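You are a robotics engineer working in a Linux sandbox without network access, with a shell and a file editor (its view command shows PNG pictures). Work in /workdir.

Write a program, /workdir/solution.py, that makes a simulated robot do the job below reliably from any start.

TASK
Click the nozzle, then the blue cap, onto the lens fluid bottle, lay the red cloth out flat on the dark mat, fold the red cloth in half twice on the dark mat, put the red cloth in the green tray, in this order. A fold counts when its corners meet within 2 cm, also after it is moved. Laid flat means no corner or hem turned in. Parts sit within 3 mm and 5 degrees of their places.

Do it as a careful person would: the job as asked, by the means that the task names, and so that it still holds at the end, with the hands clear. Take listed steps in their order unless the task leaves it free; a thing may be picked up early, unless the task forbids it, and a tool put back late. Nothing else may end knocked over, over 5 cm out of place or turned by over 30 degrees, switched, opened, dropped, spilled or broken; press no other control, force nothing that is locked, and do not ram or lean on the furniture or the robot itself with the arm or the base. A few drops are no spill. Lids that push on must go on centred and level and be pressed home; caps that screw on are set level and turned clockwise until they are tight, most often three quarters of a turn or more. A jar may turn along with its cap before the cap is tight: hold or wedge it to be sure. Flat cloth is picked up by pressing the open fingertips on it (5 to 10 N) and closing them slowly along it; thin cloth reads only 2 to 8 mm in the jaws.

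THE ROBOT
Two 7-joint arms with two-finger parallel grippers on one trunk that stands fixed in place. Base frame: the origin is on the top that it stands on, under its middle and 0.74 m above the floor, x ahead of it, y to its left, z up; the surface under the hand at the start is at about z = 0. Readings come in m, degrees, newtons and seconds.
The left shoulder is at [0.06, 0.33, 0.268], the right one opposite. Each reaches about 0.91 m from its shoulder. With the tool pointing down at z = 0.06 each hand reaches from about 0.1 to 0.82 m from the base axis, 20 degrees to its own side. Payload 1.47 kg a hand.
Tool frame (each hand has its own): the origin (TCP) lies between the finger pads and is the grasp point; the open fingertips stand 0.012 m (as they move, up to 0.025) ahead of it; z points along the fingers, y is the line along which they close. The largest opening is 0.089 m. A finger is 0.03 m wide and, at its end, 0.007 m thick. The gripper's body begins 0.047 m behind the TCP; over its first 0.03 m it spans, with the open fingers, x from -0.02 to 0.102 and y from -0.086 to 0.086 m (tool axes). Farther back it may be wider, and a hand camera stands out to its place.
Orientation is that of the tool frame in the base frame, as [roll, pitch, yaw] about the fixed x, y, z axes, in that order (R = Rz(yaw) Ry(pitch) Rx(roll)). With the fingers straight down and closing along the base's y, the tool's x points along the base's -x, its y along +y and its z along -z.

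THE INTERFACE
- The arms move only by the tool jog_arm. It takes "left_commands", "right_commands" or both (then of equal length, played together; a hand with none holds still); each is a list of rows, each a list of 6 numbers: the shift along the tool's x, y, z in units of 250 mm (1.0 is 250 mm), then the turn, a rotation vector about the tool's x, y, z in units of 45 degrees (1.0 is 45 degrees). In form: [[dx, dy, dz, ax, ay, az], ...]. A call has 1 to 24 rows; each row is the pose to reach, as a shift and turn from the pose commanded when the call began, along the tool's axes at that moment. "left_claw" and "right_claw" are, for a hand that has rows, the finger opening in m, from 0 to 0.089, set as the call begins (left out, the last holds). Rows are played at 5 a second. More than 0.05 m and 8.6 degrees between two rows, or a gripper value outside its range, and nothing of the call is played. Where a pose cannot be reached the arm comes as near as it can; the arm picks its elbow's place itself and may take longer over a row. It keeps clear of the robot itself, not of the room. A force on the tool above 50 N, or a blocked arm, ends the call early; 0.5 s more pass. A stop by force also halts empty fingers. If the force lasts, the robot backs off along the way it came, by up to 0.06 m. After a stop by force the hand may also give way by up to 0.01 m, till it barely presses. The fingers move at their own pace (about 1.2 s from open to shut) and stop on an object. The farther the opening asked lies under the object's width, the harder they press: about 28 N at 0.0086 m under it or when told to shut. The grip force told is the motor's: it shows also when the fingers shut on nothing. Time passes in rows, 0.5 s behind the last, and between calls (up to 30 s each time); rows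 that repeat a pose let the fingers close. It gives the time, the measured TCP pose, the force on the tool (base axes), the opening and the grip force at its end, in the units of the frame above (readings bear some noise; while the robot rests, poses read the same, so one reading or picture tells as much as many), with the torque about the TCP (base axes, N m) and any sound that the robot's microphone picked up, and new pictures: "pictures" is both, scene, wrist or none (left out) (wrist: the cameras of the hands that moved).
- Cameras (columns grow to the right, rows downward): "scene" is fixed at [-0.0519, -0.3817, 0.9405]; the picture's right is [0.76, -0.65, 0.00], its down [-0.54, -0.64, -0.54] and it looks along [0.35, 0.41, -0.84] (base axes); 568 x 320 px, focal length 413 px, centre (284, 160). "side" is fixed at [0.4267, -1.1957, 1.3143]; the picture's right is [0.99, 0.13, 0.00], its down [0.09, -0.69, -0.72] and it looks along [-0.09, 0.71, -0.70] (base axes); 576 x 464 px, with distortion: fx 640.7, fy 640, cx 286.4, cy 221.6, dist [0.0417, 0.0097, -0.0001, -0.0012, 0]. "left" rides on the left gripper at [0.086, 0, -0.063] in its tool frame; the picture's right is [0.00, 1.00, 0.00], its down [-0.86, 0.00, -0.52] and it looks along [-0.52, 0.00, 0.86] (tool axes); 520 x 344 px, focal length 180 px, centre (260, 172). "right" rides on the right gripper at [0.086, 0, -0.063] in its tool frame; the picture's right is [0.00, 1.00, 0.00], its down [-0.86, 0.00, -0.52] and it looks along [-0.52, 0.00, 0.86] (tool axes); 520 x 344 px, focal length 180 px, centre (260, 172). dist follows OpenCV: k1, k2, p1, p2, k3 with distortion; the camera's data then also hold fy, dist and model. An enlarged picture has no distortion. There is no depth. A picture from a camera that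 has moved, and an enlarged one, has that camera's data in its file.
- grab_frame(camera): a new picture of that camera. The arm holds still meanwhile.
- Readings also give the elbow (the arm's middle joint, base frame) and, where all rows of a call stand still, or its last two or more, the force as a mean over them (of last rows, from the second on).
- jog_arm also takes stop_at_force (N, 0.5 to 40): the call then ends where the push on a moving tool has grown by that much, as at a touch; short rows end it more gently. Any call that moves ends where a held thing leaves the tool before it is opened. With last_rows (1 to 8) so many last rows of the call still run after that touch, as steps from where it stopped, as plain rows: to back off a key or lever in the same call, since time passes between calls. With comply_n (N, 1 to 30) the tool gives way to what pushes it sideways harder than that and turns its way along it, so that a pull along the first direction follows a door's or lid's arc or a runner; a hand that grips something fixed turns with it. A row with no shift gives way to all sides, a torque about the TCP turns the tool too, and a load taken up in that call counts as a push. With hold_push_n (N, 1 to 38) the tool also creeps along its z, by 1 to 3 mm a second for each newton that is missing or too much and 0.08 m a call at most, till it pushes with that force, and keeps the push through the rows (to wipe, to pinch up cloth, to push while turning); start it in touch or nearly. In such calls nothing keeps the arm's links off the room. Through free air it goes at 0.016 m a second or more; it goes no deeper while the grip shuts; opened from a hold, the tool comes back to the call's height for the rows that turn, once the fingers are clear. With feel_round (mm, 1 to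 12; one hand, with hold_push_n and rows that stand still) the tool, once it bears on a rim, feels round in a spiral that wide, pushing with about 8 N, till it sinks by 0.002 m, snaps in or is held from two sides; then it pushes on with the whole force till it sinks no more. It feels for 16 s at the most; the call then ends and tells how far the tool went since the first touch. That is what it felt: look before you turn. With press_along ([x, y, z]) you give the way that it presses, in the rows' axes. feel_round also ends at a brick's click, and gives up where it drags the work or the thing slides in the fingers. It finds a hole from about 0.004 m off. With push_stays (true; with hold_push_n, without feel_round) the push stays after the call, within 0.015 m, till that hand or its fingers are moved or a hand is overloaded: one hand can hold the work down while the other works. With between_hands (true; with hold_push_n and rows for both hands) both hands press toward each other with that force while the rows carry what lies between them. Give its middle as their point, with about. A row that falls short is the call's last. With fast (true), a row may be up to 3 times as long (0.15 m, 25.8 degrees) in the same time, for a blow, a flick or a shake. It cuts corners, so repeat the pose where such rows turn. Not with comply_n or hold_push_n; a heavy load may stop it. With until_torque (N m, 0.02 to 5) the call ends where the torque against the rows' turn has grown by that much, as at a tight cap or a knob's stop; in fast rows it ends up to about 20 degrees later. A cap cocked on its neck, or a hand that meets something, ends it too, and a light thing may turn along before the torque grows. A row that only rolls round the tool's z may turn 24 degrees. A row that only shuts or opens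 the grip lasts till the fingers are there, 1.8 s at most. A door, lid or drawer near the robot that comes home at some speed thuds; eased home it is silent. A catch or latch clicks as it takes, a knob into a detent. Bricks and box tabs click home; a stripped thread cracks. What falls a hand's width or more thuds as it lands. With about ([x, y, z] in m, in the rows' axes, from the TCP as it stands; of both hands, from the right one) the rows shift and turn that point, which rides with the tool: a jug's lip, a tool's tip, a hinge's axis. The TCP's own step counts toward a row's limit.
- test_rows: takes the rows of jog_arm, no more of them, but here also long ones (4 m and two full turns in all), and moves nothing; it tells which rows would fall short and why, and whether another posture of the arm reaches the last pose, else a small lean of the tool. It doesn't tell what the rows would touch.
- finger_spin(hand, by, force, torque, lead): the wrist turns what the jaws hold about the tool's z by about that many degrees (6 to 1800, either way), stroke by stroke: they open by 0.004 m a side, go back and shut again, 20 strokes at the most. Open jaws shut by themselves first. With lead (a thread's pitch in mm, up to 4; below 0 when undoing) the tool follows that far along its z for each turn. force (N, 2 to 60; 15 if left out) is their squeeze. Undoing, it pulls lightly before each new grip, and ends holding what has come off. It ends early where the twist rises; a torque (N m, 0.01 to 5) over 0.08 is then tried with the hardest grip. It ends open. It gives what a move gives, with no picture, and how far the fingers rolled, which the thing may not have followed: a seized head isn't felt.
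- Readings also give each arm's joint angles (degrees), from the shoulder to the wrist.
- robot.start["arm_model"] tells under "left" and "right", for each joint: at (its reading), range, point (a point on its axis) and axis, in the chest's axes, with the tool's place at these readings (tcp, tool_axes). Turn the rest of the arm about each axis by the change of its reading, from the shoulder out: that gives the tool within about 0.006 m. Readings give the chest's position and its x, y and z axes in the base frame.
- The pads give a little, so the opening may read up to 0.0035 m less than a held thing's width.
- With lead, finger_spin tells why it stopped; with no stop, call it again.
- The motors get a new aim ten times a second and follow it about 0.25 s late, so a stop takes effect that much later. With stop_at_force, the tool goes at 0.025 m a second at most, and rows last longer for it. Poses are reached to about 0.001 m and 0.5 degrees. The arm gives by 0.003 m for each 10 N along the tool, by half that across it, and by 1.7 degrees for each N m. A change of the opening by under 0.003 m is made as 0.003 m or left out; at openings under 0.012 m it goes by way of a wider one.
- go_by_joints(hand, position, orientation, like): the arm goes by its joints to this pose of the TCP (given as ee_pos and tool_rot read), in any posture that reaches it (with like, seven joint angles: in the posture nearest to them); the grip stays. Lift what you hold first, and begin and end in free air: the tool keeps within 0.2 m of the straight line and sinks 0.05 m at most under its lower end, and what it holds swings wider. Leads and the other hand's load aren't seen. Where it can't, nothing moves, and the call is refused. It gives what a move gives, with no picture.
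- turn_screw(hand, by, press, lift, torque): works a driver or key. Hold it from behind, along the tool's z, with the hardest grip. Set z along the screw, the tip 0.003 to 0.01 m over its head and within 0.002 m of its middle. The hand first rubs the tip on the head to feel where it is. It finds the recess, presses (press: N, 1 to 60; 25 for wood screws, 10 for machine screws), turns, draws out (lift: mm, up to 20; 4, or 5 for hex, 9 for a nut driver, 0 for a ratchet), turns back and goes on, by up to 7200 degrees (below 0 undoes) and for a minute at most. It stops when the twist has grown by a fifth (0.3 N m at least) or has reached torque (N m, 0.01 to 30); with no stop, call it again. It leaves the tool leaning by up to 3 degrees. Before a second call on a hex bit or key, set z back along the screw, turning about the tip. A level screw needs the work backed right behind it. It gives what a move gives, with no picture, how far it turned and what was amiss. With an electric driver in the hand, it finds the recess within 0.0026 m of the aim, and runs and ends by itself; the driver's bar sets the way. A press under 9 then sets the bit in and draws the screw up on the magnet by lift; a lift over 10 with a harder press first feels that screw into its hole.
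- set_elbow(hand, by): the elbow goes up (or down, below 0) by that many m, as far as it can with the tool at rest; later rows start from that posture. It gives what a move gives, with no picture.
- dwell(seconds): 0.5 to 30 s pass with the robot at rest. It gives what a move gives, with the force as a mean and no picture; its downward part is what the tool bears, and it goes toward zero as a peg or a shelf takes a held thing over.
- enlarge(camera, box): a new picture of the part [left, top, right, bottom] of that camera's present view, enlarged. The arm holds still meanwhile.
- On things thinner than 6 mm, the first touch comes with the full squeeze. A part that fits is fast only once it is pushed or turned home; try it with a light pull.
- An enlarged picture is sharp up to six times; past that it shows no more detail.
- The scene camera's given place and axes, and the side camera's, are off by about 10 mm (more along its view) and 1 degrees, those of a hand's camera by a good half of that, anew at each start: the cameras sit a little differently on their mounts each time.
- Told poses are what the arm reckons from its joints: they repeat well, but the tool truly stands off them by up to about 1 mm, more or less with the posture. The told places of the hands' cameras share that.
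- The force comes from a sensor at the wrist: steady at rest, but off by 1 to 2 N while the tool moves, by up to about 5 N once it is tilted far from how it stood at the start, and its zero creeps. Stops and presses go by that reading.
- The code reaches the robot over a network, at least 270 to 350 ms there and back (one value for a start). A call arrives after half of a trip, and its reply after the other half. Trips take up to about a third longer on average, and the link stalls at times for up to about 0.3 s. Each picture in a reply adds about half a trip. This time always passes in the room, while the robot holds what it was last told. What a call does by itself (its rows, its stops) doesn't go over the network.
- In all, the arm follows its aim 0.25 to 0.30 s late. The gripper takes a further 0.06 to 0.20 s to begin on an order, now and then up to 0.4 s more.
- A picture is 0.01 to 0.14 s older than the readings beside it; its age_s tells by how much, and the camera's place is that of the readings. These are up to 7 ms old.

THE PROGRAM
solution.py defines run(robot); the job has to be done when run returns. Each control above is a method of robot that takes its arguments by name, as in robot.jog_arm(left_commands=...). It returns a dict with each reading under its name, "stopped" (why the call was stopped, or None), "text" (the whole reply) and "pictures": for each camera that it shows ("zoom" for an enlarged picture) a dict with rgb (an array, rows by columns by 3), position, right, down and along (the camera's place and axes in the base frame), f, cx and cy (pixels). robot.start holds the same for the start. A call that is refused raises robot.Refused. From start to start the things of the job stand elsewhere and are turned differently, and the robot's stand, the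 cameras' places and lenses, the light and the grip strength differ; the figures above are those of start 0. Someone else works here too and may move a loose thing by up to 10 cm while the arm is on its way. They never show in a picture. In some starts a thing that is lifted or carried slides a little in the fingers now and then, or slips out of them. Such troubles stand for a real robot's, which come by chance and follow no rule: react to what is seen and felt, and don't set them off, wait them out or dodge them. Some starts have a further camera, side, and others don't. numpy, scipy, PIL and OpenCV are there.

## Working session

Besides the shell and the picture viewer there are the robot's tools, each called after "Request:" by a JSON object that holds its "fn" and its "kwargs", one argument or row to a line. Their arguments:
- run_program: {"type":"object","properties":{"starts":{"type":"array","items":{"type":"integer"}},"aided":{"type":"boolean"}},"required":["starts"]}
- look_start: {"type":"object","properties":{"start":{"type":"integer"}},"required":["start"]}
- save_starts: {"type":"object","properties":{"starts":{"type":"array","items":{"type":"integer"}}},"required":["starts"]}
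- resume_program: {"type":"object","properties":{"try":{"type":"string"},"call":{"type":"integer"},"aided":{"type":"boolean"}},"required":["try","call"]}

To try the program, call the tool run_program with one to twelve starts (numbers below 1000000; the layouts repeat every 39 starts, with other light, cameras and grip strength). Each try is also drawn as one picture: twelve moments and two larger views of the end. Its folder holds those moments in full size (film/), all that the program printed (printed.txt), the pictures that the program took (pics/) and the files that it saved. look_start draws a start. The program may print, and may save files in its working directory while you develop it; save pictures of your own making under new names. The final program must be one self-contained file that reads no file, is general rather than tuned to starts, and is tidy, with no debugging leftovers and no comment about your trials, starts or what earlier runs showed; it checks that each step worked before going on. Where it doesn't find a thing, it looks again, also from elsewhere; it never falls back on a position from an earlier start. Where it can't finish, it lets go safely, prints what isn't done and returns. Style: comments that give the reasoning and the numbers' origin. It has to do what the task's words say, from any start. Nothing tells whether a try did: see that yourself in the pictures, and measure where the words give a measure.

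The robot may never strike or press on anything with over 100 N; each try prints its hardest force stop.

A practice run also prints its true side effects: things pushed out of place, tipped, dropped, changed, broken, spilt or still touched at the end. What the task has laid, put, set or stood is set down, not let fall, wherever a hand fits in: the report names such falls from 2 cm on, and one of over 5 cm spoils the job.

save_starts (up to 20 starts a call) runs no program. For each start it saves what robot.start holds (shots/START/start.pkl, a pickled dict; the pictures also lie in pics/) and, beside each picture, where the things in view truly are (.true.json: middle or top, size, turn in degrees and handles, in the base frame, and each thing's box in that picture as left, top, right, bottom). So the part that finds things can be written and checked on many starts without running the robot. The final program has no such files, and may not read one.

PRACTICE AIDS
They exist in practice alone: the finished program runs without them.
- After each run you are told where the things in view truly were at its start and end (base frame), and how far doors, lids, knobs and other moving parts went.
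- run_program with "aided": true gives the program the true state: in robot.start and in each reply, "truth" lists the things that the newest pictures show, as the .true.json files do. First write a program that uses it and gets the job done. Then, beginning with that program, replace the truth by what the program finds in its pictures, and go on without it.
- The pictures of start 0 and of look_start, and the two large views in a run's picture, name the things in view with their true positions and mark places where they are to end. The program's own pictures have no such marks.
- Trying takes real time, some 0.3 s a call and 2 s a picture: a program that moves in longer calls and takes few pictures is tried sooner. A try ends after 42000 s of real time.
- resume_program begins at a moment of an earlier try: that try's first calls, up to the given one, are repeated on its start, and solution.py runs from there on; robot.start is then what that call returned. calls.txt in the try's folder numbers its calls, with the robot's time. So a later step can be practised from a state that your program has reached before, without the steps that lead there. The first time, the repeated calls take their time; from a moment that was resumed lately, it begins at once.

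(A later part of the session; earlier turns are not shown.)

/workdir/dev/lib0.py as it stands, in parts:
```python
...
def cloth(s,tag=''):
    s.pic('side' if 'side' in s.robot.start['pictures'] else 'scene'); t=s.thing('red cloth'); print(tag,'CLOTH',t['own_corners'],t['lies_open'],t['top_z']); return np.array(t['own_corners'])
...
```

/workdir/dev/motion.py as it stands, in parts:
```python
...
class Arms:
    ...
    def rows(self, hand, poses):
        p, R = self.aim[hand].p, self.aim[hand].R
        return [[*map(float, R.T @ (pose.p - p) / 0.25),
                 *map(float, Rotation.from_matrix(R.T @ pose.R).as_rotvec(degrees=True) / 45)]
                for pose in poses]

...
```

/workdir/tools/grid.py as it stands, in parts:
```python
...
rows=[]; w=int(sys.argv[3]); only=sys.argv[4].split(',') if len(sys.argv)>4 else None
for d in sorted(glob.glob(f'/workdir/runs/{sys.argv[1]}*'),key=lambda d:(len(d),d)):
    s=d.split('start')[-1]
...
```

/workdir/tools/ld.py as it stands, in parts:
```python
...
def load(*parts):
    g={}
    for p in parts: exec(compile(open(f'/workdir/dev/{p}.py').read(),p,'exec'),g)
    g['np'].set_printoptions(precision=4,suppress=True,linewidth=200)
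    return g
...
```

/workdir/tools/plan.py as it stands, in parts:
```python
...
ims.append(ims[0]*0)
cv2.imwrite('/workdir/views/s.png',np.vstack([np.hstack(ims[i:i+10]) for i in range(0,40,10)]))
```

```bash
cd /workdir && for d in $(ls -d runs/022* | sort -V); do echo "== $d"; grep -h "^  #" $d/log.txt | grep -v "stop_at_force" | grep -i "stopped\|leant\|blocked\|out of reach" | cut -c1-400 | head -5; done
```

```text
== runs/022_start0
  #27 jog_arm t62.4 real89 {} | r n13 [0.3492, 0.4408, 0.4831] F[-0.3, 0.1, -0.4] w0.0022 g26.9 J[52, 41, 30, 54, -33, 26, 16] right hand out of reach, approached as far as the arm can: row 8 (row 8: the arm would meet the other arm; short by 0.027 m and 4.0 degrees)
  #28 jog_arm t63.5 real93 {} | r n21 [0.3502, 0.4403, 0.4811] F[-0.3, -0.1, -0.3] w0.0022 g27.8 J[52, 41, 30, 54, -33, 26, 16] right hand out of reach, approached as far as the arm can: row 1 (row 1: the arm would meet the other arm; short by 0.026 m and 1.0 degrees)
  #29 jog_arm t65.4 real98 {'right_claw': 0.05} | r n1 [0.3596, 0.4378, 0.4792] F[8.3, -3.3, -1.4] w0.0482 g0.1 J[52, 42, 31, 54, -33, 25, 15] the left wrist leant on something, up to 10 N
  #30 jog_arm t66.6 real103 {} | r n2 [0.3583, 0.4386, 0.5171] F[6.4, -9.9, -6.2] w0.049 g0.1 J[54, 45, 32, 42, -31, 33, 10] the left wrist leant on something, up to 18 N
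  #31 jog_arm t68.5 real109 {'right_claw': 0.089} | r n8 [0.3606, 0.4341, 0.405] F[1.2, -2.6, -4.0] w0.0893 g0.1 J[49, 40, 27, 69, -39, 10, 25] the left wrist leant on something, up to 17 N / stops so far: 1, the hardest at 60 N / stopped in row 6 (left hand): the force on the tool passed its limit at 60 N (the readings are from after the stop) (hand on the other arm); the commanded pose is now th
== runs/022_start1
  #149 jog_arm t296.4 real689 {} | r n1 [0.5012, -0.0797, 0.0282] F[0.1, 0.0, 0.3] w0.0065 g0.0 J[29, 25, 1, 120, -1, 35, -44] stopped in row 1 (right hand): the held thing left the tool; the commanded pose is now the measured one
== runs/022_start2
  #346 jog_arm t654.0 real1341 {'right_claw': 0.045} | r n5 [0.6827, -0.2819, 0.1197] F[0.0, 2.7, 1.8] w0.076 g0.1 J[9, 34, -6, 89, 2, 55, 153] stops so far: 1, the hardest at 123 N / stopped in row 5 (right hand): the force on the tool passed its limit at 123 N (the readings are from after the stop); the commanded pose is now the measured one
  #352 jog_arm t664.3 real1349 {} | r n1 [0.6815, -0.2849, 0.1315] F[0.2, 0.4, 1.1] w0.034 g16.8 J[9, 34, -6, 86, 3, 59, 151] stops so far: 1, the hardest at 123 N / stopped in row 1 (right hand): the held thing left the tool; the commanded pose is now the measured one
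  #354 jog_arm t666.9 real1351 {} | r n24 [0.6821, -0.2848, 0.2026] F[0.4, 0.4, 0.0] w0.0355 g13.8 J[9, 31, -6, 79, 3, 70, 151] stops so far: 1, the hardest at 123 N / stopped in row 2 (right hand): the held thing left the tool; the commanded pose is now the measured one
  #368 jog_arm t699.1 real1374 {'right_claw': 0.045} | r n5 [0.6801, -0.2823, 0.1216] F[-1.3, 2.9, 2.9] w0.0712 g0.1 J[9, 34, -6, 89, 2, 55, 155] stops so far: 2, the hardest at 123 N / stopped in row 5 (right hand): the force on the tool passed its limit at 121 N (the readings are from after the stop); the commanded pose is now the measured one
  #373 jog_arm t707.2 real1380 {'hold_push_n': 5.0, 'right_claw': 0.0055} | r n2 [0.6806, -0.287, 0.1303] F[-2.9, -0.2, 4.4] w0.034 g16.4 J[9, 33, -6, 88, 2, 56, 154] stops so far: 2, the hardest at 123 N / stopped in row 1 (right hand): the held thing left the tool; the commanded pose is now the measured one
== runs/022_start3
  #70 jog_arm t153.1 real389 {'hold_push_n': 5, 'left_claw': 0.055, 'right_claw': 0.055} | l n6 [0.2927, 0.2373, 0.0722] F[-0.3, 0.4, 0.1] w0.0547 g0.1 J[-10, -39, 38, 176, 55, 39, 103] | r n6 [0.2357, 0.0025, 0.029] F[0.1, -0.1, 0.4] w0.0547 g0.0 J[46, 7, 16, 148, -4, 25, -25] stops so far: 1 / stopped in row 6 (left hand): the arm was blocked; the commanded pose is now the measured one
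== runs/022_start5
  #141 jog_arm t275.9 real715 {'right_claw': 0.045} | r n5 [0.6098, -0.0849, 0.0738] F[-0.7, -0.4, 1.2] w0.0449 g0.2 J[27, 35, -4, 94, 3, 50, -15] stops so far: 1, the hardest at 62 N / stopped in row 5 (right hand): the force on the tool passed its limit at 62 N (the readings are from after the stop); the commanded pose is now the measured one
  #253 jog_arm t499.0 real1348 {'left_claw': 0.045, 'right_claw': 0.045} | l n5 [0.2436, 0.3173, 0.0794] F[-0.2, -0.2, 0.0] w0.0453 g0.0 J[27, -59, -37, 181, -37, 59, 175] | r n5 [0.4502, 0.1449, 0.0498] F[-0.3, -0.2, 0.7] w0.0449 g0.0 J[53, 40, -3, 91, 3, 50, 48] left hand out of reach, approached as far as the arm can: row 4 (row 4: joint 4, 7 at its end (1 is at the shoulder); short by 0.029 m 
  #259 jog_arm t509.4 real1376 {'hold_push_n': 5.0, 'left_claw': 0.0055, 'right_claw': 0.0055} | l n2 [0.2521, 0.3177, 0.0374] F[-0.2, -0.2, 0.1] w0.006 g0.1 J[29, -39, -43, 181, -43, 39, 176] | r n2 [0.4514, 0.1467, 0.0261] F[-0.7, -0.2, 4.8] w0.0048 g6.0 J[53, 42, -3, 91, 3, 46, 47] left hand out of reach, approached as far as the arm can: row 2 (row 2: joint 4, 7 at its end (1 is at the shoulde
  #284 jog_arm t565.5 real1567 {'hold_push_n': 5, 'left_claw': 0.055, 'right_claw': 0.055} | l n6 [0.2535, 0.3079, 0.0266] F[-0.3, -0.3, -0.1] w0.0552 g0.0 J[32, -34, -46, 181, -47, 33, 174] | r n6 [0.2504, 0.1346, 0.0291] F[-0.1, 0.1, 0.6] w0.0552 g0.0 J[71, 24, -3, 121, 2, 34, 149] left hand out of reach, approached as far as the arm can: row 2 (row 2: joint 4, 7 at its end (1 is at the shoulder
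  #306 jog_arm t616.7 real1717 {'hold_push_n': 5, 'left_claw': 0.055, 'right_claw': 0.055} | l n6 [0.2522, 0.3128, 0.027] F[-0.1, -0.2, -0.1] w0.0545 g0.0 J[30, -35, -46, 182, -48, 34, 169] | r n6 [0.2448, 0.1316, 0.0284] F[-0.4, 0.2, 0.8] w0.0545 g0.1 J[64, 23, 4, 123, -3, 34, -11] left hand out of reach, approached as far as the arm can: row 3 (row 3: joint 4, 7 at its end (1 is at the shoulder)
== runs/022_start8
  #208 jog_arm t458.4 real1171 {'hold_push_n': 5, 'left_claw': 0.055, 'right_claw': 0.055} | l n6 [0.2531, 0.3265, 0.0294] F[0.2, -0.1, 0.2] w0.0552 g0.0 J[28, -37, -48, 182, -50, 36, 170] | r n6 [0.2453, 0.0756, 0.0263] F[0.0, 0.2, -0.2] w0.0548 g0.0 J[63, 17, 2, 134, 0, 30, -17] left hand out of reach, approached as far as the arm can: row 3 (row 3: joint 4, 7 at its end (1 is at the shoulder); 
  #230 jog_arm t506.1 real1293 {'hold_push_n': 5, 'left_claw': 0.055, 'right_claw': 0.055} | l n6 [0.2516, 0.3295, 0.028] F[0.4, 0.2, 0.4] w0.0548 g0.2 J[28, -38, -50, 182, -52, 37, 170] | r n6 [0.2403, 0.0735, 0.0247] F[0.4, 0.4, -0.5] w0.0548 g0.0 J[65, 16, 1, 135, 0, 29, -16] left hand out of reach, approached as far as the arm can: row 4 (row 4: joint 4, 7 at its end (1 is at the shoulder); sh
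== runs/022_start13
  #27 jog_arm t61.5 real105 {} | r n12 [0.3005, 0.413, 0.4858] F[0.2, -7.7, 1.3] w0.002 g27.7 J[70, 30, 4, 62, -2, 33, 96] right hand out of reach, approached as far as the arm can: row 7 (row 7: the arm would meet the other arm; short by 0.021 m and 3.0 degrees)
  #28 jog_arm t62.5 real111 {} | r n21 [0.3008, 0.413, 0.4859] F[0.1, -7.3, 1.1] w0.002 g27.7 J[70, 30, 4, 62, -2, 33, 96] right hand out of reach, approached as far as the arm can: row 1 (row 1: the arm would meet the other arm; short by 0.029 m and 3.0 degrees)
  #29 jog_arm t64.3 real118 {'right_claw': 0.05} | r n1 [0.3029, 0.4143, 0.4824] F[3.6, -3.4, -0.9] w0.0496 g0.1 J[69, 30, 4, 62, -2, 33, 96] the left wrist leant on something, up to 5 N
  #30 jog_arm t65.8 real120 {} | r n3 [0.3022, 0.4139, 0.5222] F[3.6, -2.8, -0.2] w0.0496 g0.1 J[70, 34, 4, 50, -2, 42, 96] the left wrist leant on something, up to 6 N
  #31 jog_arm t67.9 real121 {'right_claw': 0.089} | r n8 [0.3003, 0.4118, 0.3531] F[2.0, -0.5, 1.0] w0.0888 g0.0 J[69, 29, 4, 87, 0, 6, 97] the left wrist leant on something, up to 10 N / stops so far: 1, the hardest at 70 N / stopped in row 7 (left hand): the force on the tool passed its limit at 70 N (the readings are from after the stop) (hand on the other arm); the commanded pose is now the me
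== runs/022_start19
  #24 jog_arm t48.8 real50 {} | r n1 [0.3818, -0.3162, 0.0294] F[0.1, 0.0, 0.1] w0.0053 g0.0 J[18, -2, -16, 159, -2, 23, -49] stopped in row 1 (right hand): the held thing left the tool; the commanded pose is now the measured one
  #194 jog_arm t396.4 real919 {} | r n10 [0.4258, 0.2726, 0.4801] F[2.5, -5.2, -2.4] w0.0048 g26.5 J[45, 21, 18, 67, -8, 53, 30] the left wrist leant on something, up to 50 N / hardest press of base, trunk or arm so far: 50 N / stops so far: 1, the hardest at 55 N / stopped in row 5 (right hand): the force on the tool passed its limit at 55 N (the readings are from after the stop); the 
  #195 jog_arm t398.0 real926 {} | r n23 [0.4035, 0.3077, 0.4333] F[-4.0, 2.8, -0.8] w0.0 g21.1 J[48, 25, 19, 67, -9, 51, 34] the left wrist leant on something, up to 30 N / heard: thud / hardest press of base, trunk or arm so far: 50 N / stops so far: 2, the hardest at 55 N / stopped in row 4 (left hand): the arm was blocked; the commanded pose is now the measured one
== runs/022_start22
  #27 jog_arm t61.1 real85 {} | r n11 [0.3519, 0.4436, 0.4838] F[-0.3, 1.4, -0.6] w0.002 g27.9 J[61, 40, 15, 54, -16, 22, 25] right hand out of reach, approached as far as the arm can: row 6 (row 6: the arm would meet the other arm; short by 0.022 m and 3.0 degrees)
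  #251 jog_arm t541.6 real1158 {'left_claw': 0.008, 'right_claw': 0.008} | l n10 [0.2377, 0.3674, 0.0496] F[0.2, -0.6, 0.1] w0.0084 g0.1 J[25, -64, -63, 181, -63, 64, 38] | r n10 [0.4843, 0.1269, 0.0437] F[0.2, 0.7, -0.8] w0.0077 g0.1 J[52, 43, -7, 87, 6, 51, -3] left hand out of reach, approached as far as the arm can: row 9 (row 9: the arm would meet the robot's body; short by 0.004 m and 0.0 de
  #255 jog_arm t549.2 real1177 {'hold_push_n': 4} | l n7 [0.2302, 0.3834, 0.0266] F[0.3, -1.3, 1.8] w0.0084 g0.0 J[22, -64, -75, 182, -76, 63, 36] | r n7 [0.4954, 0.1178, 0.0267] F[-1.1, 1.9, 4.6] w0.0077 g0.2 J[51, 44, -6, 88, 6, 49, -5] left hand out of reach, approached as far as the arm can: row 5 (row 5: joint 4 at its end (1 is at the shoulder); short by 0.001 m and 0.0 degrees)
  #305 jog_arm t649.7 real1357 {'left_claw': 0.008, 'right_claw': 0.008} | l n10 [0.2291, 0.3781, 0.0492] F[-0.1, -0.7, -0.6] w0.0084 g0.1 J[26, -83, -74, 181, -74, 82, 43] | r n10 [0.4851, 0.1389, 0.0461] F[0.1, 0.9, -0.8] w0.0073 g0.0 J[52, 44, -6, 84, 5, 52, -3] left hand out of reach, approached as far as the arm can: row 9 (row 9: the arm would meet the robot's body; short by 0.004 m and 0.0 
  #309 jog_arm t656.5 real1374 {'hold_push_n': 2.5} | l n7 [0.2274, 0.3831, 0.0263] F[0.3, -1.0, 2.8] w0.0084 g0.1 J[26, -94, -90, 181, -90, 94, 44] | r n7 [0.4903, 0.1342, 0.0268] F[-0.5, 1.3, 2.9] w0.0073 g0.7 J[51, 46, -5, 85, 5, 50, -3] left hand out of reach, approached as far as the arm can: row 2 (row 2: joint 4 at its end (1 is at the shoulder); short by 0.002 m and 0.0 degrees)
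== runs/022_start23
  #70 jog_arm t153.5 real364 {'hold_push_n': 5, 'left_claw': 0.055, 'right_claw': 0.055} | l n6 [0.2393, 0.2218, 0.0268] F[0.1, 0.3, 0.0] w0.0551 g0.1 J[31, -25, 1, 181, 0, 24, 150] | r n6 [0.242, -0.0245, 0.0249] F[-0.1, 0.3, 0.1] w0.0547 g0.1 J[42, 4, 17, 153, -4, 23, -27] left hand out of reach, approached as far as the arm can: row 4 (row 4: joint 4 at its end (1 is at the shoulder); short by 
  #115 jog_arm t251.9 real618 {'left_claw': 0.05, 'right_claw': 0.05} | l n1 [0.2613, 0.2277, 0.041] F[0.0, -0.1, 0.3] w0.05 g0.0 J[5, -30, 33, 179, 42, 29, 92] | r n1 [0.2363, -0.0332, 0.0267] F[-0.1, 0.2, 0.1] w0.0504 g0.0 J[40, 2, 19, 155, -2, 23, 148] stops so far: 1 / stopped in row 1 (left hand): the arm was blocked; the commanded pose is now the measured one
  #136 jog_arm t290.7 real666 {'hold_push_n': 4} | l n7 [0.2659, 0.1973, 0.0769] F[0.3, -0.1, 0.2] w0.0072 g0.1 J[1, -42, 38, 176, 52, 42, -32] | r n7 [0.48, -0.048, 0.0267] F[0.2, 0.0, 1.0] w0.0072 g0.3 J[30, 25, 4, 120, -3, 35, 1] stops so far: 2 / stopped in row 6 (left hand): the arm was blocked; the commanded pose is now the measured one
  #157 jog_arm t331.1 real724 {} | l n3 [0.2589, 0.2251, 0.0443] F[0.3, -0.1, 0.2] w0.0083 g0.0 J[5, -32, 32, 179, 43, 31, -28] | r n3 [0.5022, -0.0528, 0.0262] F[-0.3, -0.3, 3.2] w0.0083 g0.1 J[29, 28, 3, 116, -2, 36, 0] stops so far: 3 / stopped in row 1 (left hand): the arm was blocked; the commanded pose is now the measured one
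  #196 jog_arm t414.2 real867 {'hold_push_n': 2.5} | l n7 [0.2719, 0.2276, 0.0568] F[0.3, -0.1, 0.2] w0.0072 g0.0 J[-1, -35, 35, 178, 48, 35, -32] | r n7 [0.4871, -0.0534, 0.0264] F[-0.6, 0.3, 1.4] w0.0072 g0.1 J[29, 26, 4, 120, -3, 35, 0] stops so far: 4 / stopped in row 7 (left hand): the arm was blocked; the commanded pose is now the measured one
== runs/022_start26
  #74 jog_arm t169.5 real476 {} | l n2 [0.2359, 0.2751, 0.0246] F[-0.1, 0.0, 0.3] w0.0504 g0.0 J[56, -51, -68, 181, -70, 51, 156] | r n2 [0.234, 0.0051, 0.0239] F[0.1, 0.0, 0.9] w0.0504 g0.1 J[44, 8, 17, 148, -6, 24, -13] stops so far: 1 / stopped in row 1 (left hand): the arm was blocked (arm near the robot's body); the commanded pose is now the measured one
  #257 jog_arm t533.9 real1462 {'hold_push_n': 5.0, 'left_claw': 0.0055, 'right_claw': 0.0055} | l n2 [0.2513, 0.1836, 0.028] F[0.0, 0.0, 0.8] w0.0048 g3.2 J[28, -18, 13, 175, 10, 21, 135] | r n2 [0.3875, 0.0543, 0.0251] F[-0.5, -0.9, 0.8] w0.0053 g0.0 J[41, 25, 8, 120, -6, 35, -94] stops so far: 1 / stopped in row 1 (right hand): the held thing left the tool; the commanded pose is now the measure
  #343 jog_arm t737.7 real2109 {'hold_push_n': 5, 'left_claw': 0.055, 'right_claw': 0.055} | l n6 [0.2989, 0.2498, 0.0705] F[-0.1, 0.1, -0.1] w0.0547 g0.2 J[-15, -38, 40, 176, 56, 39, 79] | r n6 [0.2401, 0.0151, 0.0244] F[-0.5, -0.9, -0.4] w0.0552 g0.0 J[52, 9, 10, 146, -4, 25, 154] stops so far: 2 / stopped in row 6 (left hand): the arm was blocked; the commanded pose is now the measured one
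  #344 jog_arm t739.8 real2113 {'left_claw': 0.05, 'right_claw': 0.05} | l n1 [0.2806, 0.258, 0.056] F[-0.4, -0.2, -0.1] w0.0499 g0.1 J[-6, -36, 31, 179, 48, 34, 84] | r n1 [0.2401, 0.0154, 0.0247] F[-0.4, -0.5, 0.0] w0.048 g0.2 J[52, 9, 10, 146, -4, 25, 154] stops so far: 3 / stopped in row 1 (left hand): the arm was blocked (arm near the robot's body); the commanded pose is now the measured one
  #387 jog_arm t832.6 real2326 {} | l n2 [0.2344, 0.2635, 0.0242] F[-0.3, -0.3, -0.1] w0.0504 g0.1 J[56, -44, -63, 181, -64, 44, 146] | r n2 [0.2373, 0.0175, 0.0245] F[-0.4, -0.7, 0.7] w0.0504 g0.0 J[48, 9, 15, 146, -6, 24, -122] stops so far: 4 / stopped in row 1 (left hand): the arm was blocked (arm near the robot's body); the commanded pose is now the measured one
== runs/022_start30
  #275 jog_arm t542.9 real1554 {'hold_push_n': 5, 'left_claw': 0.055, 'right_claw': 0.055} | l n6 [0.3071, 0.2625, 0.0787] F[0.4, 0.5, 0.4] w0.0554 g0.1 J[-20, -41, 40, 175, 59, 42, 82] | r n6 [0.2432, 0.0637, 0.0266] F[-1.0, 0.7, -0.4] w0.0554 g0.0 J[55, 15, 9, 137, -5, 28, 19] stops so far: 1 / stopped in row 6 (left hand): the arm was blocked; the commanded pose is now the measured one
```

```bash
cd /workdir && cat > tools/seq.py <<'E'
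import sys,glob,cv2,os,numpy as np
# seq.py run pattern width cols [starts]: wrapped rows per start
w=int(sys.argv[3]); cols=int(sys.argv[4]); only=sys.argv[5].split(',') if len(sys.argv)>5 else None; rows=[]
for d in sorted(glob.glob(f'/workdir/runs/{sys.argv[1]}*'),key=lambda d:(len(d),d)):
    s=d.split('start')[-1]
    if only and s not in only: continue
    r=[]
    for f in sorted(sum((glob.glob(d+'/'+p) for p in sys.argv[2].split(',')),[]),key=lambda f:(os.path.basename(f)[2:4],os.path.getmtime(f)))[:int(os.environ.get('N',99))]:
        im=cv2.imread(f); im=cv2.resize(im,(w,w*im.shape[0]//im.shape[1]),interpolation=cv2.INTER_AREA)
        cv2.putText(im,s+' '+os.path.basename(f)[2:-4],(4,14),0,0.42,(0,255,255),1); r.append(im)
    for i in range(0,len(r),cols):
        q=r[i:i+cols]; h=max(x.shape[0] for x in q); rows.append(np.hstack([np.pad(x,((0,h-x.shape[0]),(0,0),(0,0))) for x in q]))
W=max(r.shape[1] for r in rows)
cv2.imwrite('/workdir/views/s.png',np.vstack([np.pad(r,((0,0),(0,W-r.shape[1]),(0,0))) for r in rows]))
E
N=10 python3 tools/seq.py 022 'v_*' 190 10 0,1,2,3,5,8,23,26
```

```text
(no output)
```

View /workdir/views/s.png

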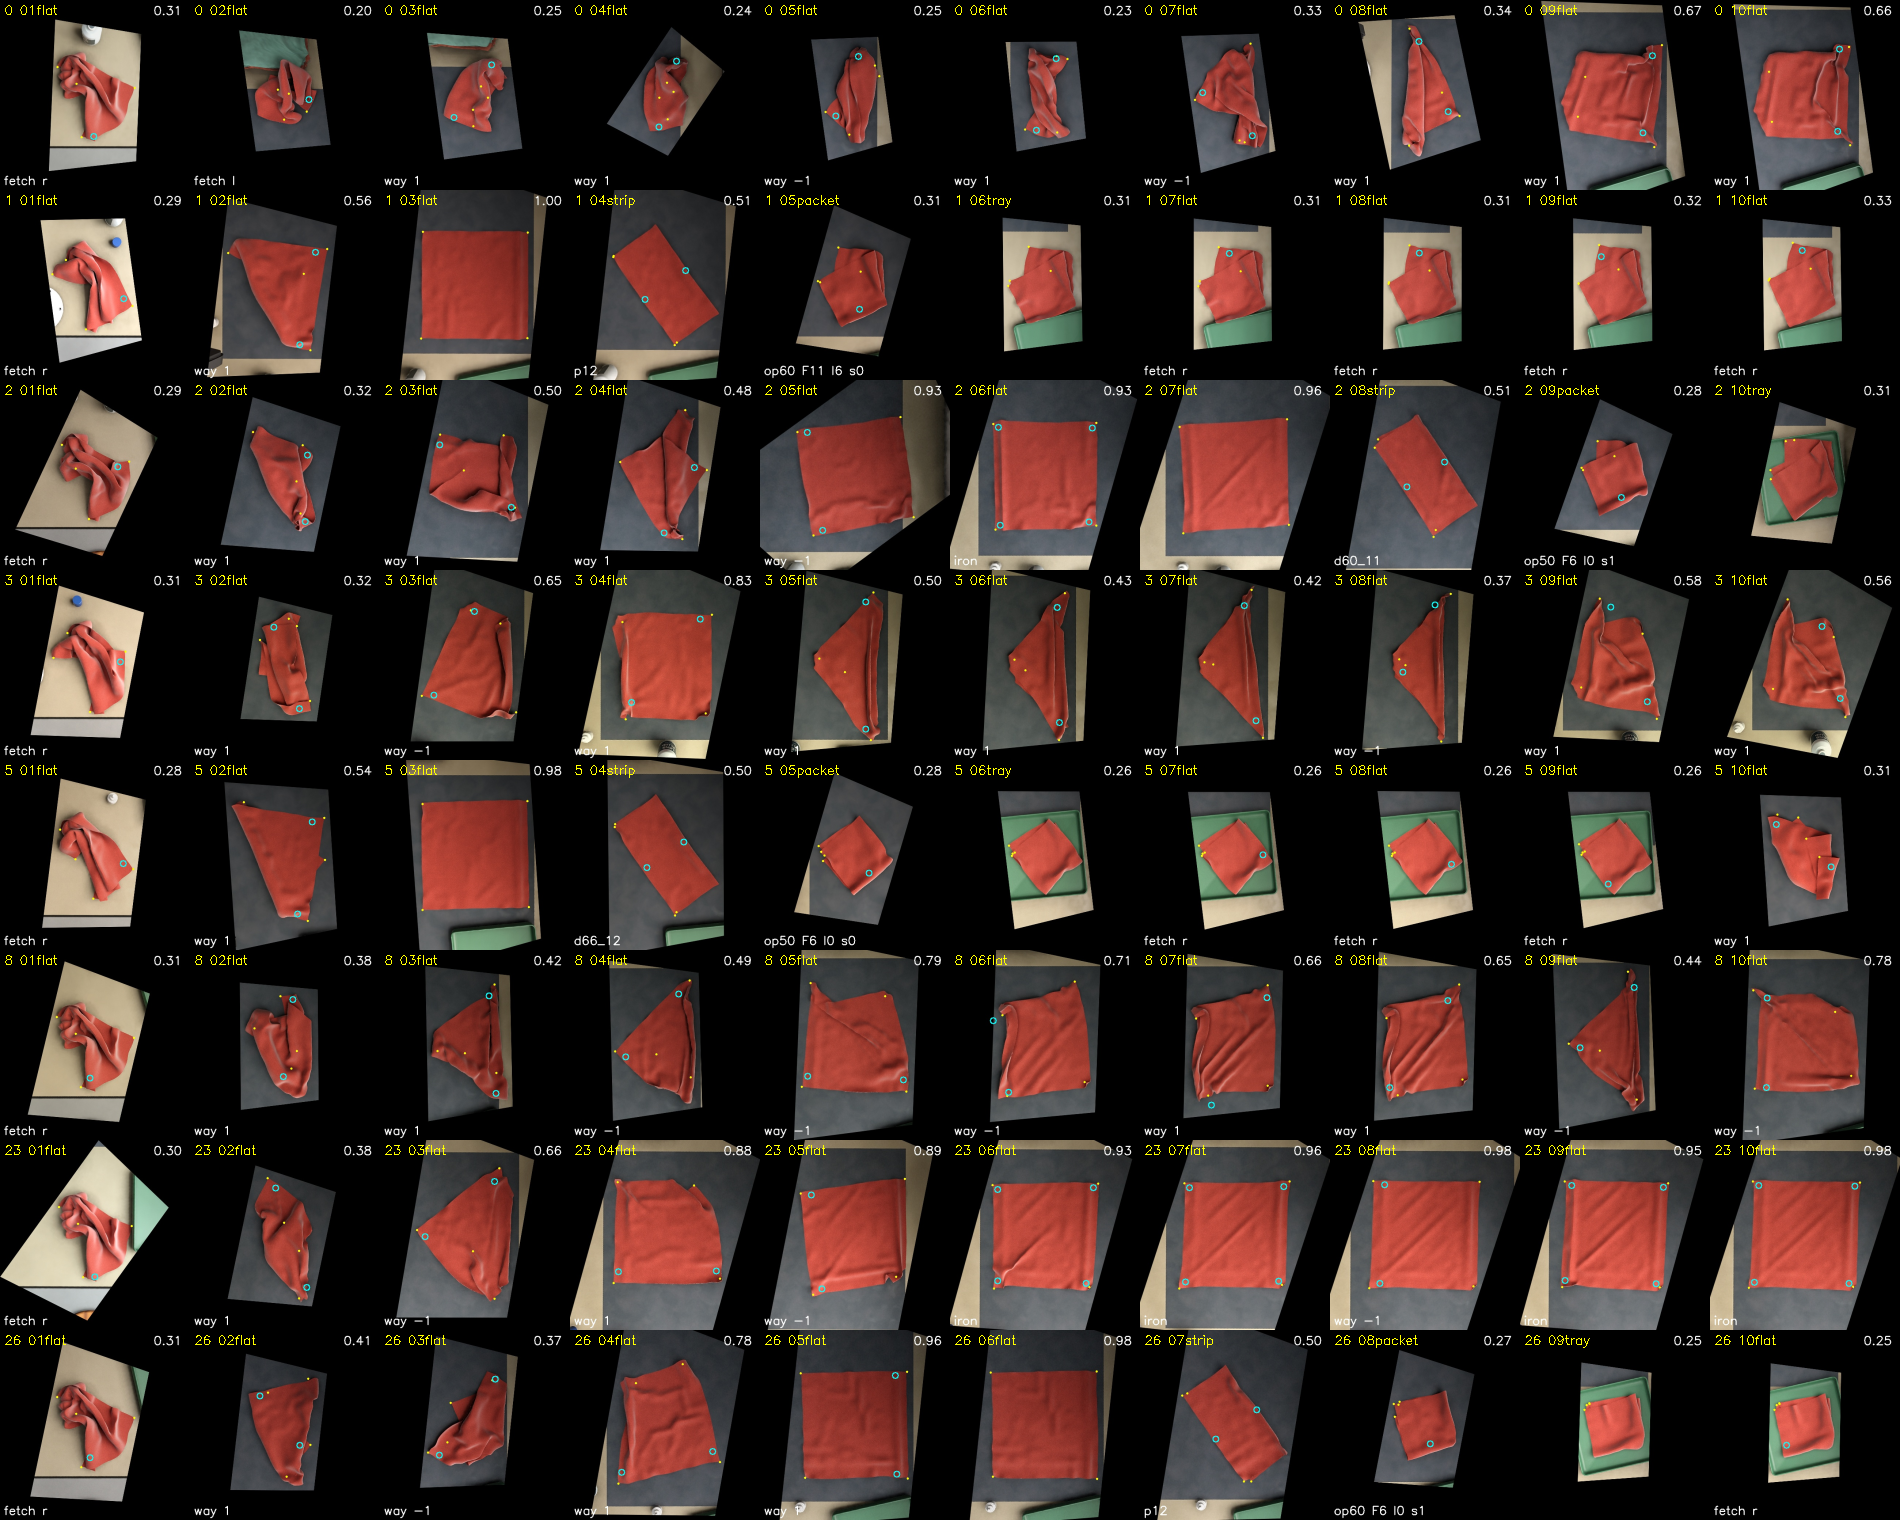

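```bash
cd /workdir
for s in 1 2 19 22 5 26; do echo "== $s"; grep -v "^  #" runs/022_start$s/log.txt | awk '/FOLD2/{f=1} f&&/TRUTH (B|A|hung)|PINCH|PACKET|LOOK.*packet/{print} /STAGE fold2/{exit}' | cut -c1-190; done; python3 - <<'E'
import glob,cv2,numpy as np
rows=[]
for s in (1,2,19,22,5,26,30):
    d=f'/workdir/runs/022_start{s}'; b=sorted(glob.glob(d+'/s_*_B.jpg'))[0]; n=b.split('s_')[-1][:2]
    fs=[b,b.replace('_B','_hung'),sorted(glob.glob(d+'/v_*packet.jpg'))[0],sorted(glob.glob(d+'/s_*_in.jpg'))[0],sorted(glob.glob(d+'/v_*tray.jpg'))[0]]
    r=[]
    for f in fs:
        im=cv2.imread(f)
        if 'v_' in f.split('/')[-1]: im=im[110:410,110:410]
        im=cv2.resize(im,(im.shape[1]*230//im.shape[0],230),interpolation=cv2.INTER_AREA); cv2.putText(im,f'{s}',(4,14),0,0.5,(0,255,255),1); r.append(im)
    rows.append(np.hstack(r))
W=max(r.shape[1] for r in rows)
cv2.imwrite('/workdir/views/s.png',np.vstack([np.pad(r,((0,0),(0,W-r.shape[1]),(0,0))) for r in rows]))
E
```

```text
== 1
PINCH [('right', 0.0017, 27.4)]
TRUTH B [[0.278, 0.204, 0.001], [0.278, 0.2, 0.006], [0.414, 0.013, 0.003], [0.421, 0.018, 0.001]] open 0.46 top 0.029 d [6, 231, 9, 235, 234, 232]
PINCH [('left', 0.0101, 18.4)]
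TRUTH A [[0.285, 0.213, 0.001], [0.287, 0.211, 0.006], [0.429, 0.02, 0.002], [0.431, 0.023, 0.001]] open 0.43 top 0.03 d [6, 238, 4, 240, 241, 237]
TRUTH hung [[0.364, 0.242, 0.001], [0.247, 0.2, 0.048], [0.278, 0.174, 0.034], [0.387, 0.191, 0.001]] open 0.12 top 0.179 d [133, 43, 115, 56, 114, 148]
LOOK 5 packet call 119 t 238.7 area 0.330 open 0.31 top 0.032 sides [212. 155. 137. 205.] miss [53. 16.  3.  2.] d [108, 7, 115, 90, 107, 120] [(None, 96), (None, 118), (0, 96), (1, 99), (No
== 2
PINCH [('right', 0.0108, 27.4)]
TRUTH B [[0.275, 0.211, 0.001], [0.271, 0.183, 0.001], [0.397, -0.015, 0.001], [0.405, 0.0, 0.001]] open 0.46 top 0.021 d [28, 235, 17, 248, 257, 227]
PINCH [('left', 0.0036, 5.1)]
TRUTH A [[0.291, 0.225, 0.001], [0.282, 0.199, 0.001], [0.414, -0.008, 0.001], [0.425, 0.007, 0.001]] open 0.41 top 0.03 d [28, 246, 19, 256, 263, 239]
TRUTH hung [[0.368, 0.171, 0.004], [0.319, 0.124, 0.042], [0.34, 0.109, 0.03], [0.382, 0.145, 0.007]] open 0.1 top 0.182 d [78, 28, 60, 30, 73, 75]
LOOK 9 packet call 197 t 420.4 area 0.295 open 0.28 top 0.036 sides [165. 184. 150. 155.] miss [22. 39.  3.  4.] d [85, 7, 94, 62, 89, 96] [(None, 95), (None, 91), (0, 90), (1, 100), (None, 
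== 19
PINCH [('right', 0.0012, 27.9)]
TRUTH B [[0.408, 0.012, 0.001], [0.288, 0.224, 0.001], [0.273, 0.194, 0.001], [0.399, -0.003, 0.001]] open 0.47 top 0.027 d [244, 34, 234, 17, 227, 253]
PINCH [('left', 0.0024, 27.8)]
TRUTH A [[0.43, 0.025, 0.001], [0.312, 0.238, 0.001], [0.292, 0.206, 0.001], [0.426, 0.008, 0.001]] open 0.42 top 0.028 d [244, 38, 239, 17, 228, 257]
TRUTH hung [[0.393, 0.194, 0.013], [0.37, 0.198, 0.005], [0.325, 0.193, 0.025], [0.334, 0.166, 0.043]] open 0.1 top 0.183 d [25, 49, 34, 72, 69, 61]
LOOK 7 packet call 161 t 331.1 area 0.311 open 0.31 top 0.027 sides [162. 194. 141. 161.] miss [ 7. 29. 14. -1.] d [21, 58, 45, 90, 64, 94] [(None, 91), (None, 13), (None, 97), (1, 102), (2,
== 22
PINCH [('right', 0.0108, 22.5)]
TRUTH B [[0.412, 0.113, 0.002], [0.407, 0.127, 0.001], [0.272, 0.346, 0.005], [0.275, 0.313, 0.003]] open 0.48 top 0.025 d [15, 257, 33, 242, 272, 228]
PINCH [('left', 0.0103, 17.9)]
TRUTH A [[0.427, 0.123, 0.005], [0.419, 0.133, 0.002], [0.287, 0.359, 0.005], [0.285, 0.327, 0.003]] open 0.45 top 0.025 d [13, 262, 32, 249, 274, 236]
TRUTH hung [[0.189, 0.241, 0.031], [0.313, 0.311, 0.012], [0.263, 0.324, 0.003], [0.17, 0.229, 0.052]] open 0.13 top 0.183 d [144, 52, 142, 31, 115, 170]
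LOOK 20 packet call 399 t 823.1 area 0.353 open 0.34 top 0.034 sides [201. 241. 136. 157.] miss [15. 32. -3.  8.] d [141, 74, 168, 31, 137, 168] [(None, 121), (None, 98), (2, 140), (0, 160),
== 5
PINCH [('right', 0.0032, 6.6)]
TRUTH B [[0.267, 0.253, 0.001], [0.272, 0.241, 0.008], [0.387, 0.063, 0.001], [0.393, 0.07, 0.001]] open 0.43 top 0.036 d [15, 212, 9, 222, 225, 210]
PINCH [('left', 0.0028, 9.5)]
TRUTH A [[0.274, 0.271, 0.001], [0.279, 0.26, 0.009], [0.403, 0.066, 0.001], [0.407, 0.073, 0.001]] open 0.41 top 0.033 d [14, 230, 8, 239, 242, 227]
TRUTH hung [[0.179, 0.211, 0.032], [0.16, 0.209, 0.056], [0.18, 0.174, 0.05], [0.178, 0.195, 0.05]] open 0.08 top 0.193 d [31, 41, 21, 24, 41, 24]
LOOK 5 packet call 115 t 235.9 area 0.283 open 0.28 top 0.021 sides [155. 166. 150. 153.] miss [ 2. 15.  4.  8.] d [20, 27, 16, 31, 43, 16] [(None, 90), (None, 91), (None, 82), (0, 116), (1,
== 26
PINCH [('right', 0.0096, 28.5)]
TRUTH B [[0.275, 0.189, 0.001], [0.414, 0.001, 0.001], [0.434, -0.003, 0.001], [0.287, 0.196, 0.001]] open 0.47 top 0.025 d [234, 20, 247, 14, 249, 233]
PINCH [('left', 0.0024, 27.7)]
TRUTH A [[0.292, 0.205, 0.001], [0.434, 0.011, 0.001], [0.446, 0.005, 0.001], [0.302, 0.208, 0.001]] open 0.42 top 0.03 d [240, 13, 249, 10, 252, 237]
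TRUTH hung [[0.367, 0.19, 0.029], [0.359, 0.171, 0.049], [0.381, 0.177, 0.027], [0.377, 0.199, 0.026]] open 0.08 top 0.184 d [29, 32, 22, 14, 19, 40]
LOOK 8 packet call 186 t 389.2 area 0.270 open 0.27 top 0.03 sides [149. 162. 149. 145.] miss [-2.  9.  2. 10.] d [36, 35, 9, 17, 13, 44] [(None, 91), (None, 112), (None, 81), (0, 99)]
```

View /workdir/views/s.png

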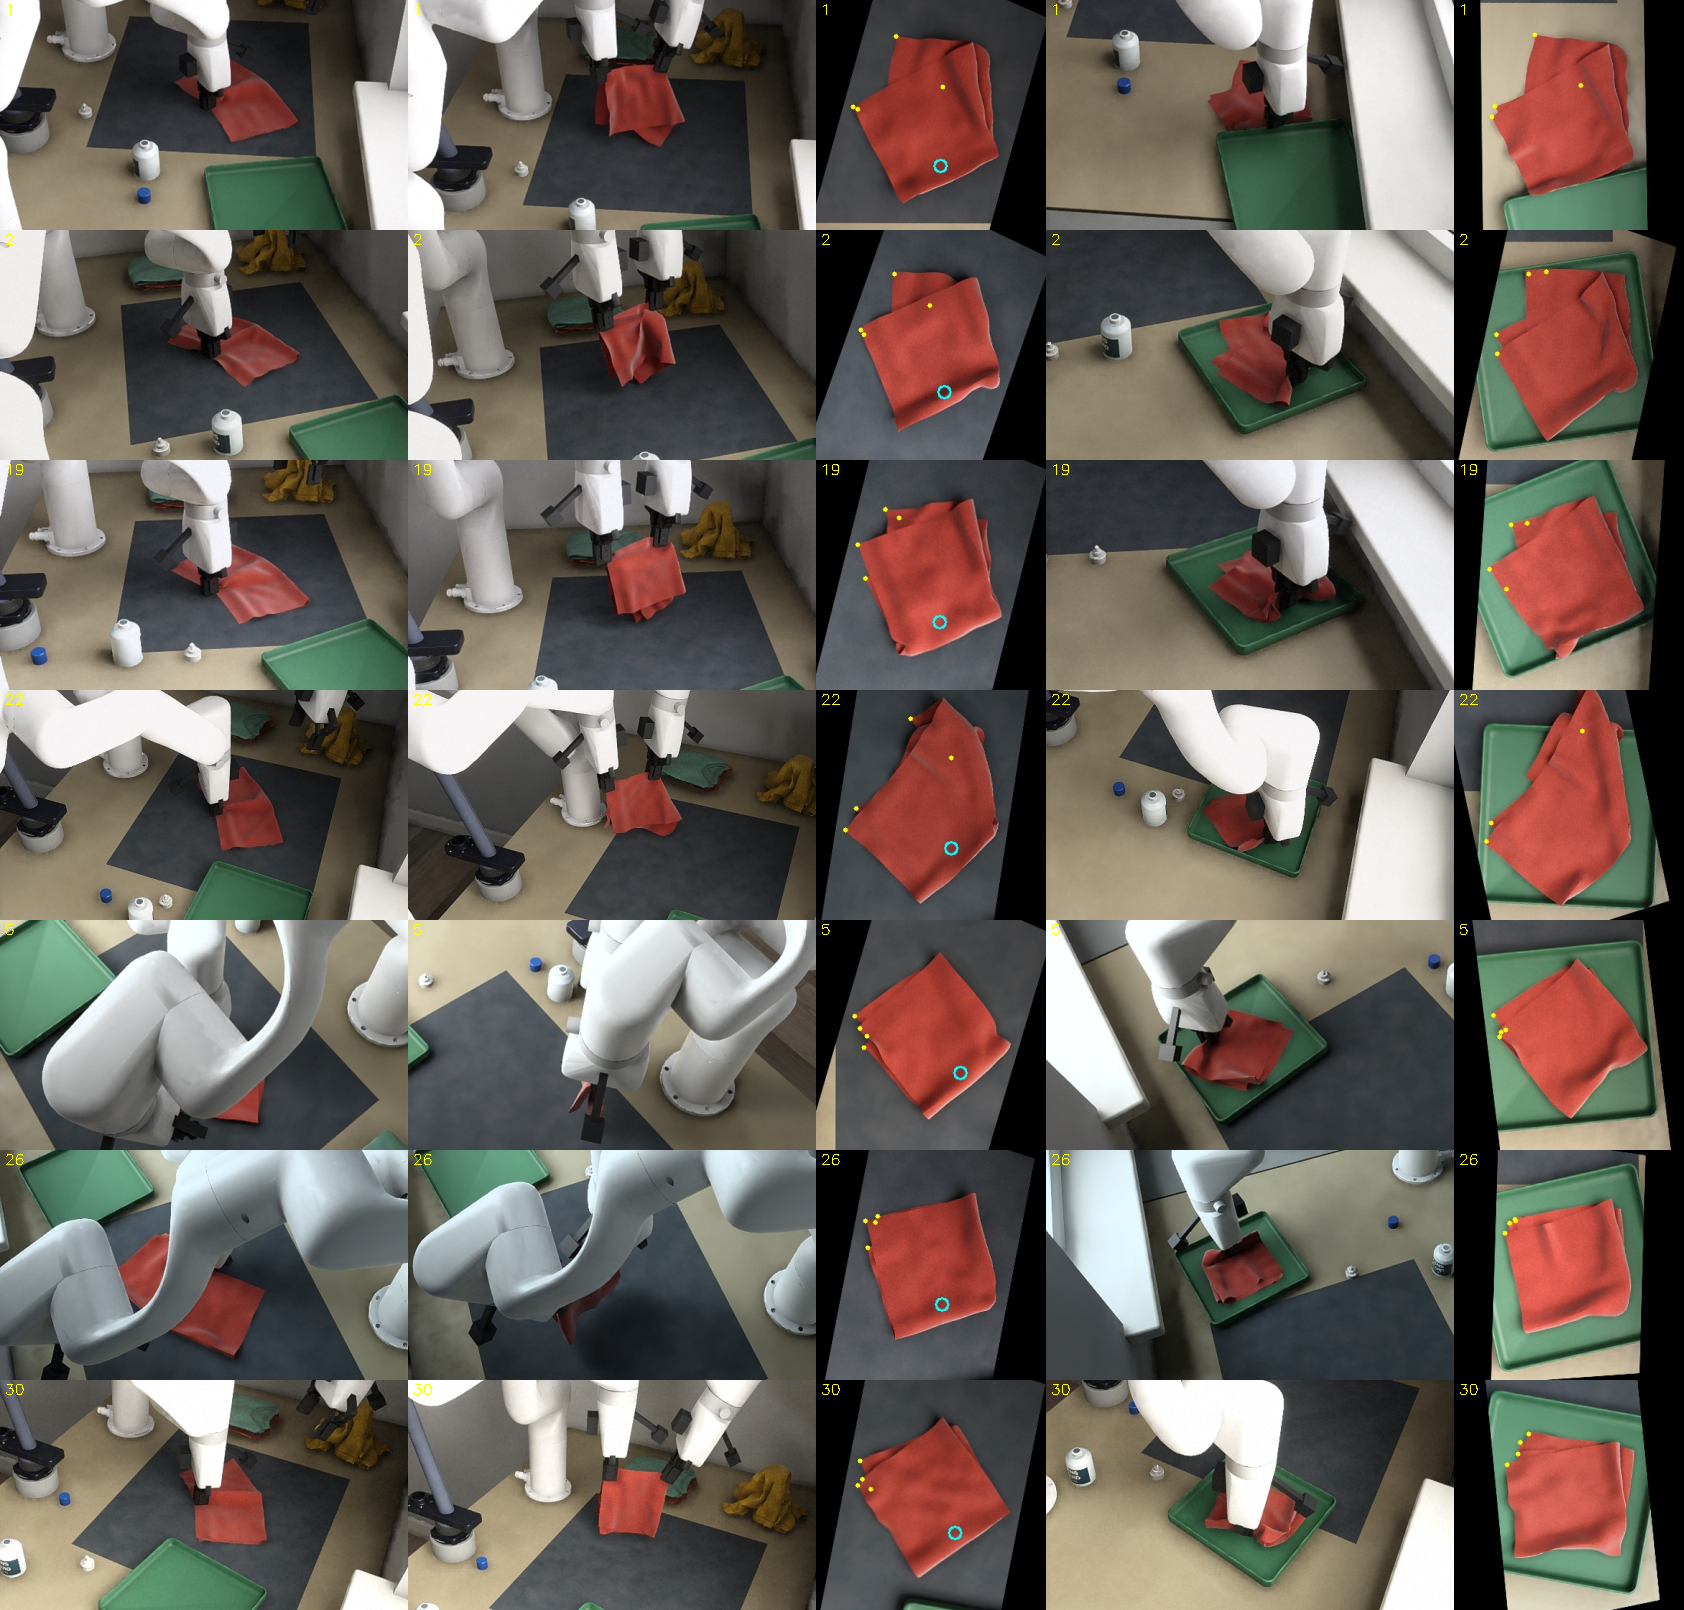

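```bash
cd /workdir && for s in 1 19 22 26; do grep -h "TRUTH strip\|TRUTH pushed" runs/022_start$s/log.txt | head -2 | cut -c1-130; done; python3 - <<'E'
import pickle,cv2,numpy as np
rows=[]
for s in (1,2,19,22,5,26,30):
    D=pickle.load(open(f'/workdir/runs/022_start{s}/data.pkl','rb')); r=[]
    for tag in ('after','own'):
        e=[e for e in D if e['tag']==tag][0]; im=np.ascontiguousarray(e['pic']['rgb'][:,:,::-1])
        im=im[60:290,110:410] if tag=='after' else im[150:344,130:390]
        im=cv2.resize(im,(460,350),interpolation=cv2.INTER_CUBIC); cv2.putText(im,f'{s}',(4,18),0,0.6,(0,255,255),1); r.append(im)
    rows.append(np.hstack(r))
rows.append(rows[0]*0)
cv2.imwrite('/workdir/views/s.png',np.hstack([np.vstack(rows[:4]),np.vstack(rows[4:])]))
E
```

```text
TRUTH strip [[0.274, 0.238, 0.001], [0.273, 0.235, 0.007], [0.441, -0.006, 0.003], [0.447, 0.001, 0.001]] open 0.51 top 0.014 d [7
TRUTH pushed back [[0.281, 0.243, 0.001], [0.28, 0.24, 0.007], [0.445, 0.001, 0.003], [0.451, 0.007, 0.001]] open 0.51 top 0.013 d
TRUTH strip [[0.429, -0.01, 0.001], [0.283, 0.239, 0.001], [0.263, 0.223, 0.001], [0.424, -0.028, 0.001]] open 0.5 top 0.027 d [28
TRUTH pushed back [[0.44, 0.0, 0.001], [0.294, 0.245, 0.001], [0.275, 0.23, 0.001], [0.435, -0.018, 0.001]] open 0.51 top 0.015 d 
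TRUTH strip [[0.431, 0.095, 0.002], [0.424, 0.109, 0.001], [0.265, 0.356, 0.006], [0.262, 0.336, 0.004]] open 0.51 top 0.017 d [16
TRUTH pushed back [[0.435, 0.101, 0.003], [0.428, 0.114, 0.002], [0.271, 0.36, 0.006], [0.269, 0.34, 0.004]] open 0.51 top 0.017 d
TRUTH strip [[0.268, 0.217, 0.001], [0.437, -0.018, 0.001], [0.457, -0.018, 0.001], [0.282, 0.223, 0.001]] open 0.5 top 0.026 d [2
TRUTH pushed back [[0.274, 0.219, 0.001], [0.442, -0.011, 0.001], [0.462, -0.013, 0.001], [0.288, 0.224, 0.001]] open 0.51 top 0.0
```

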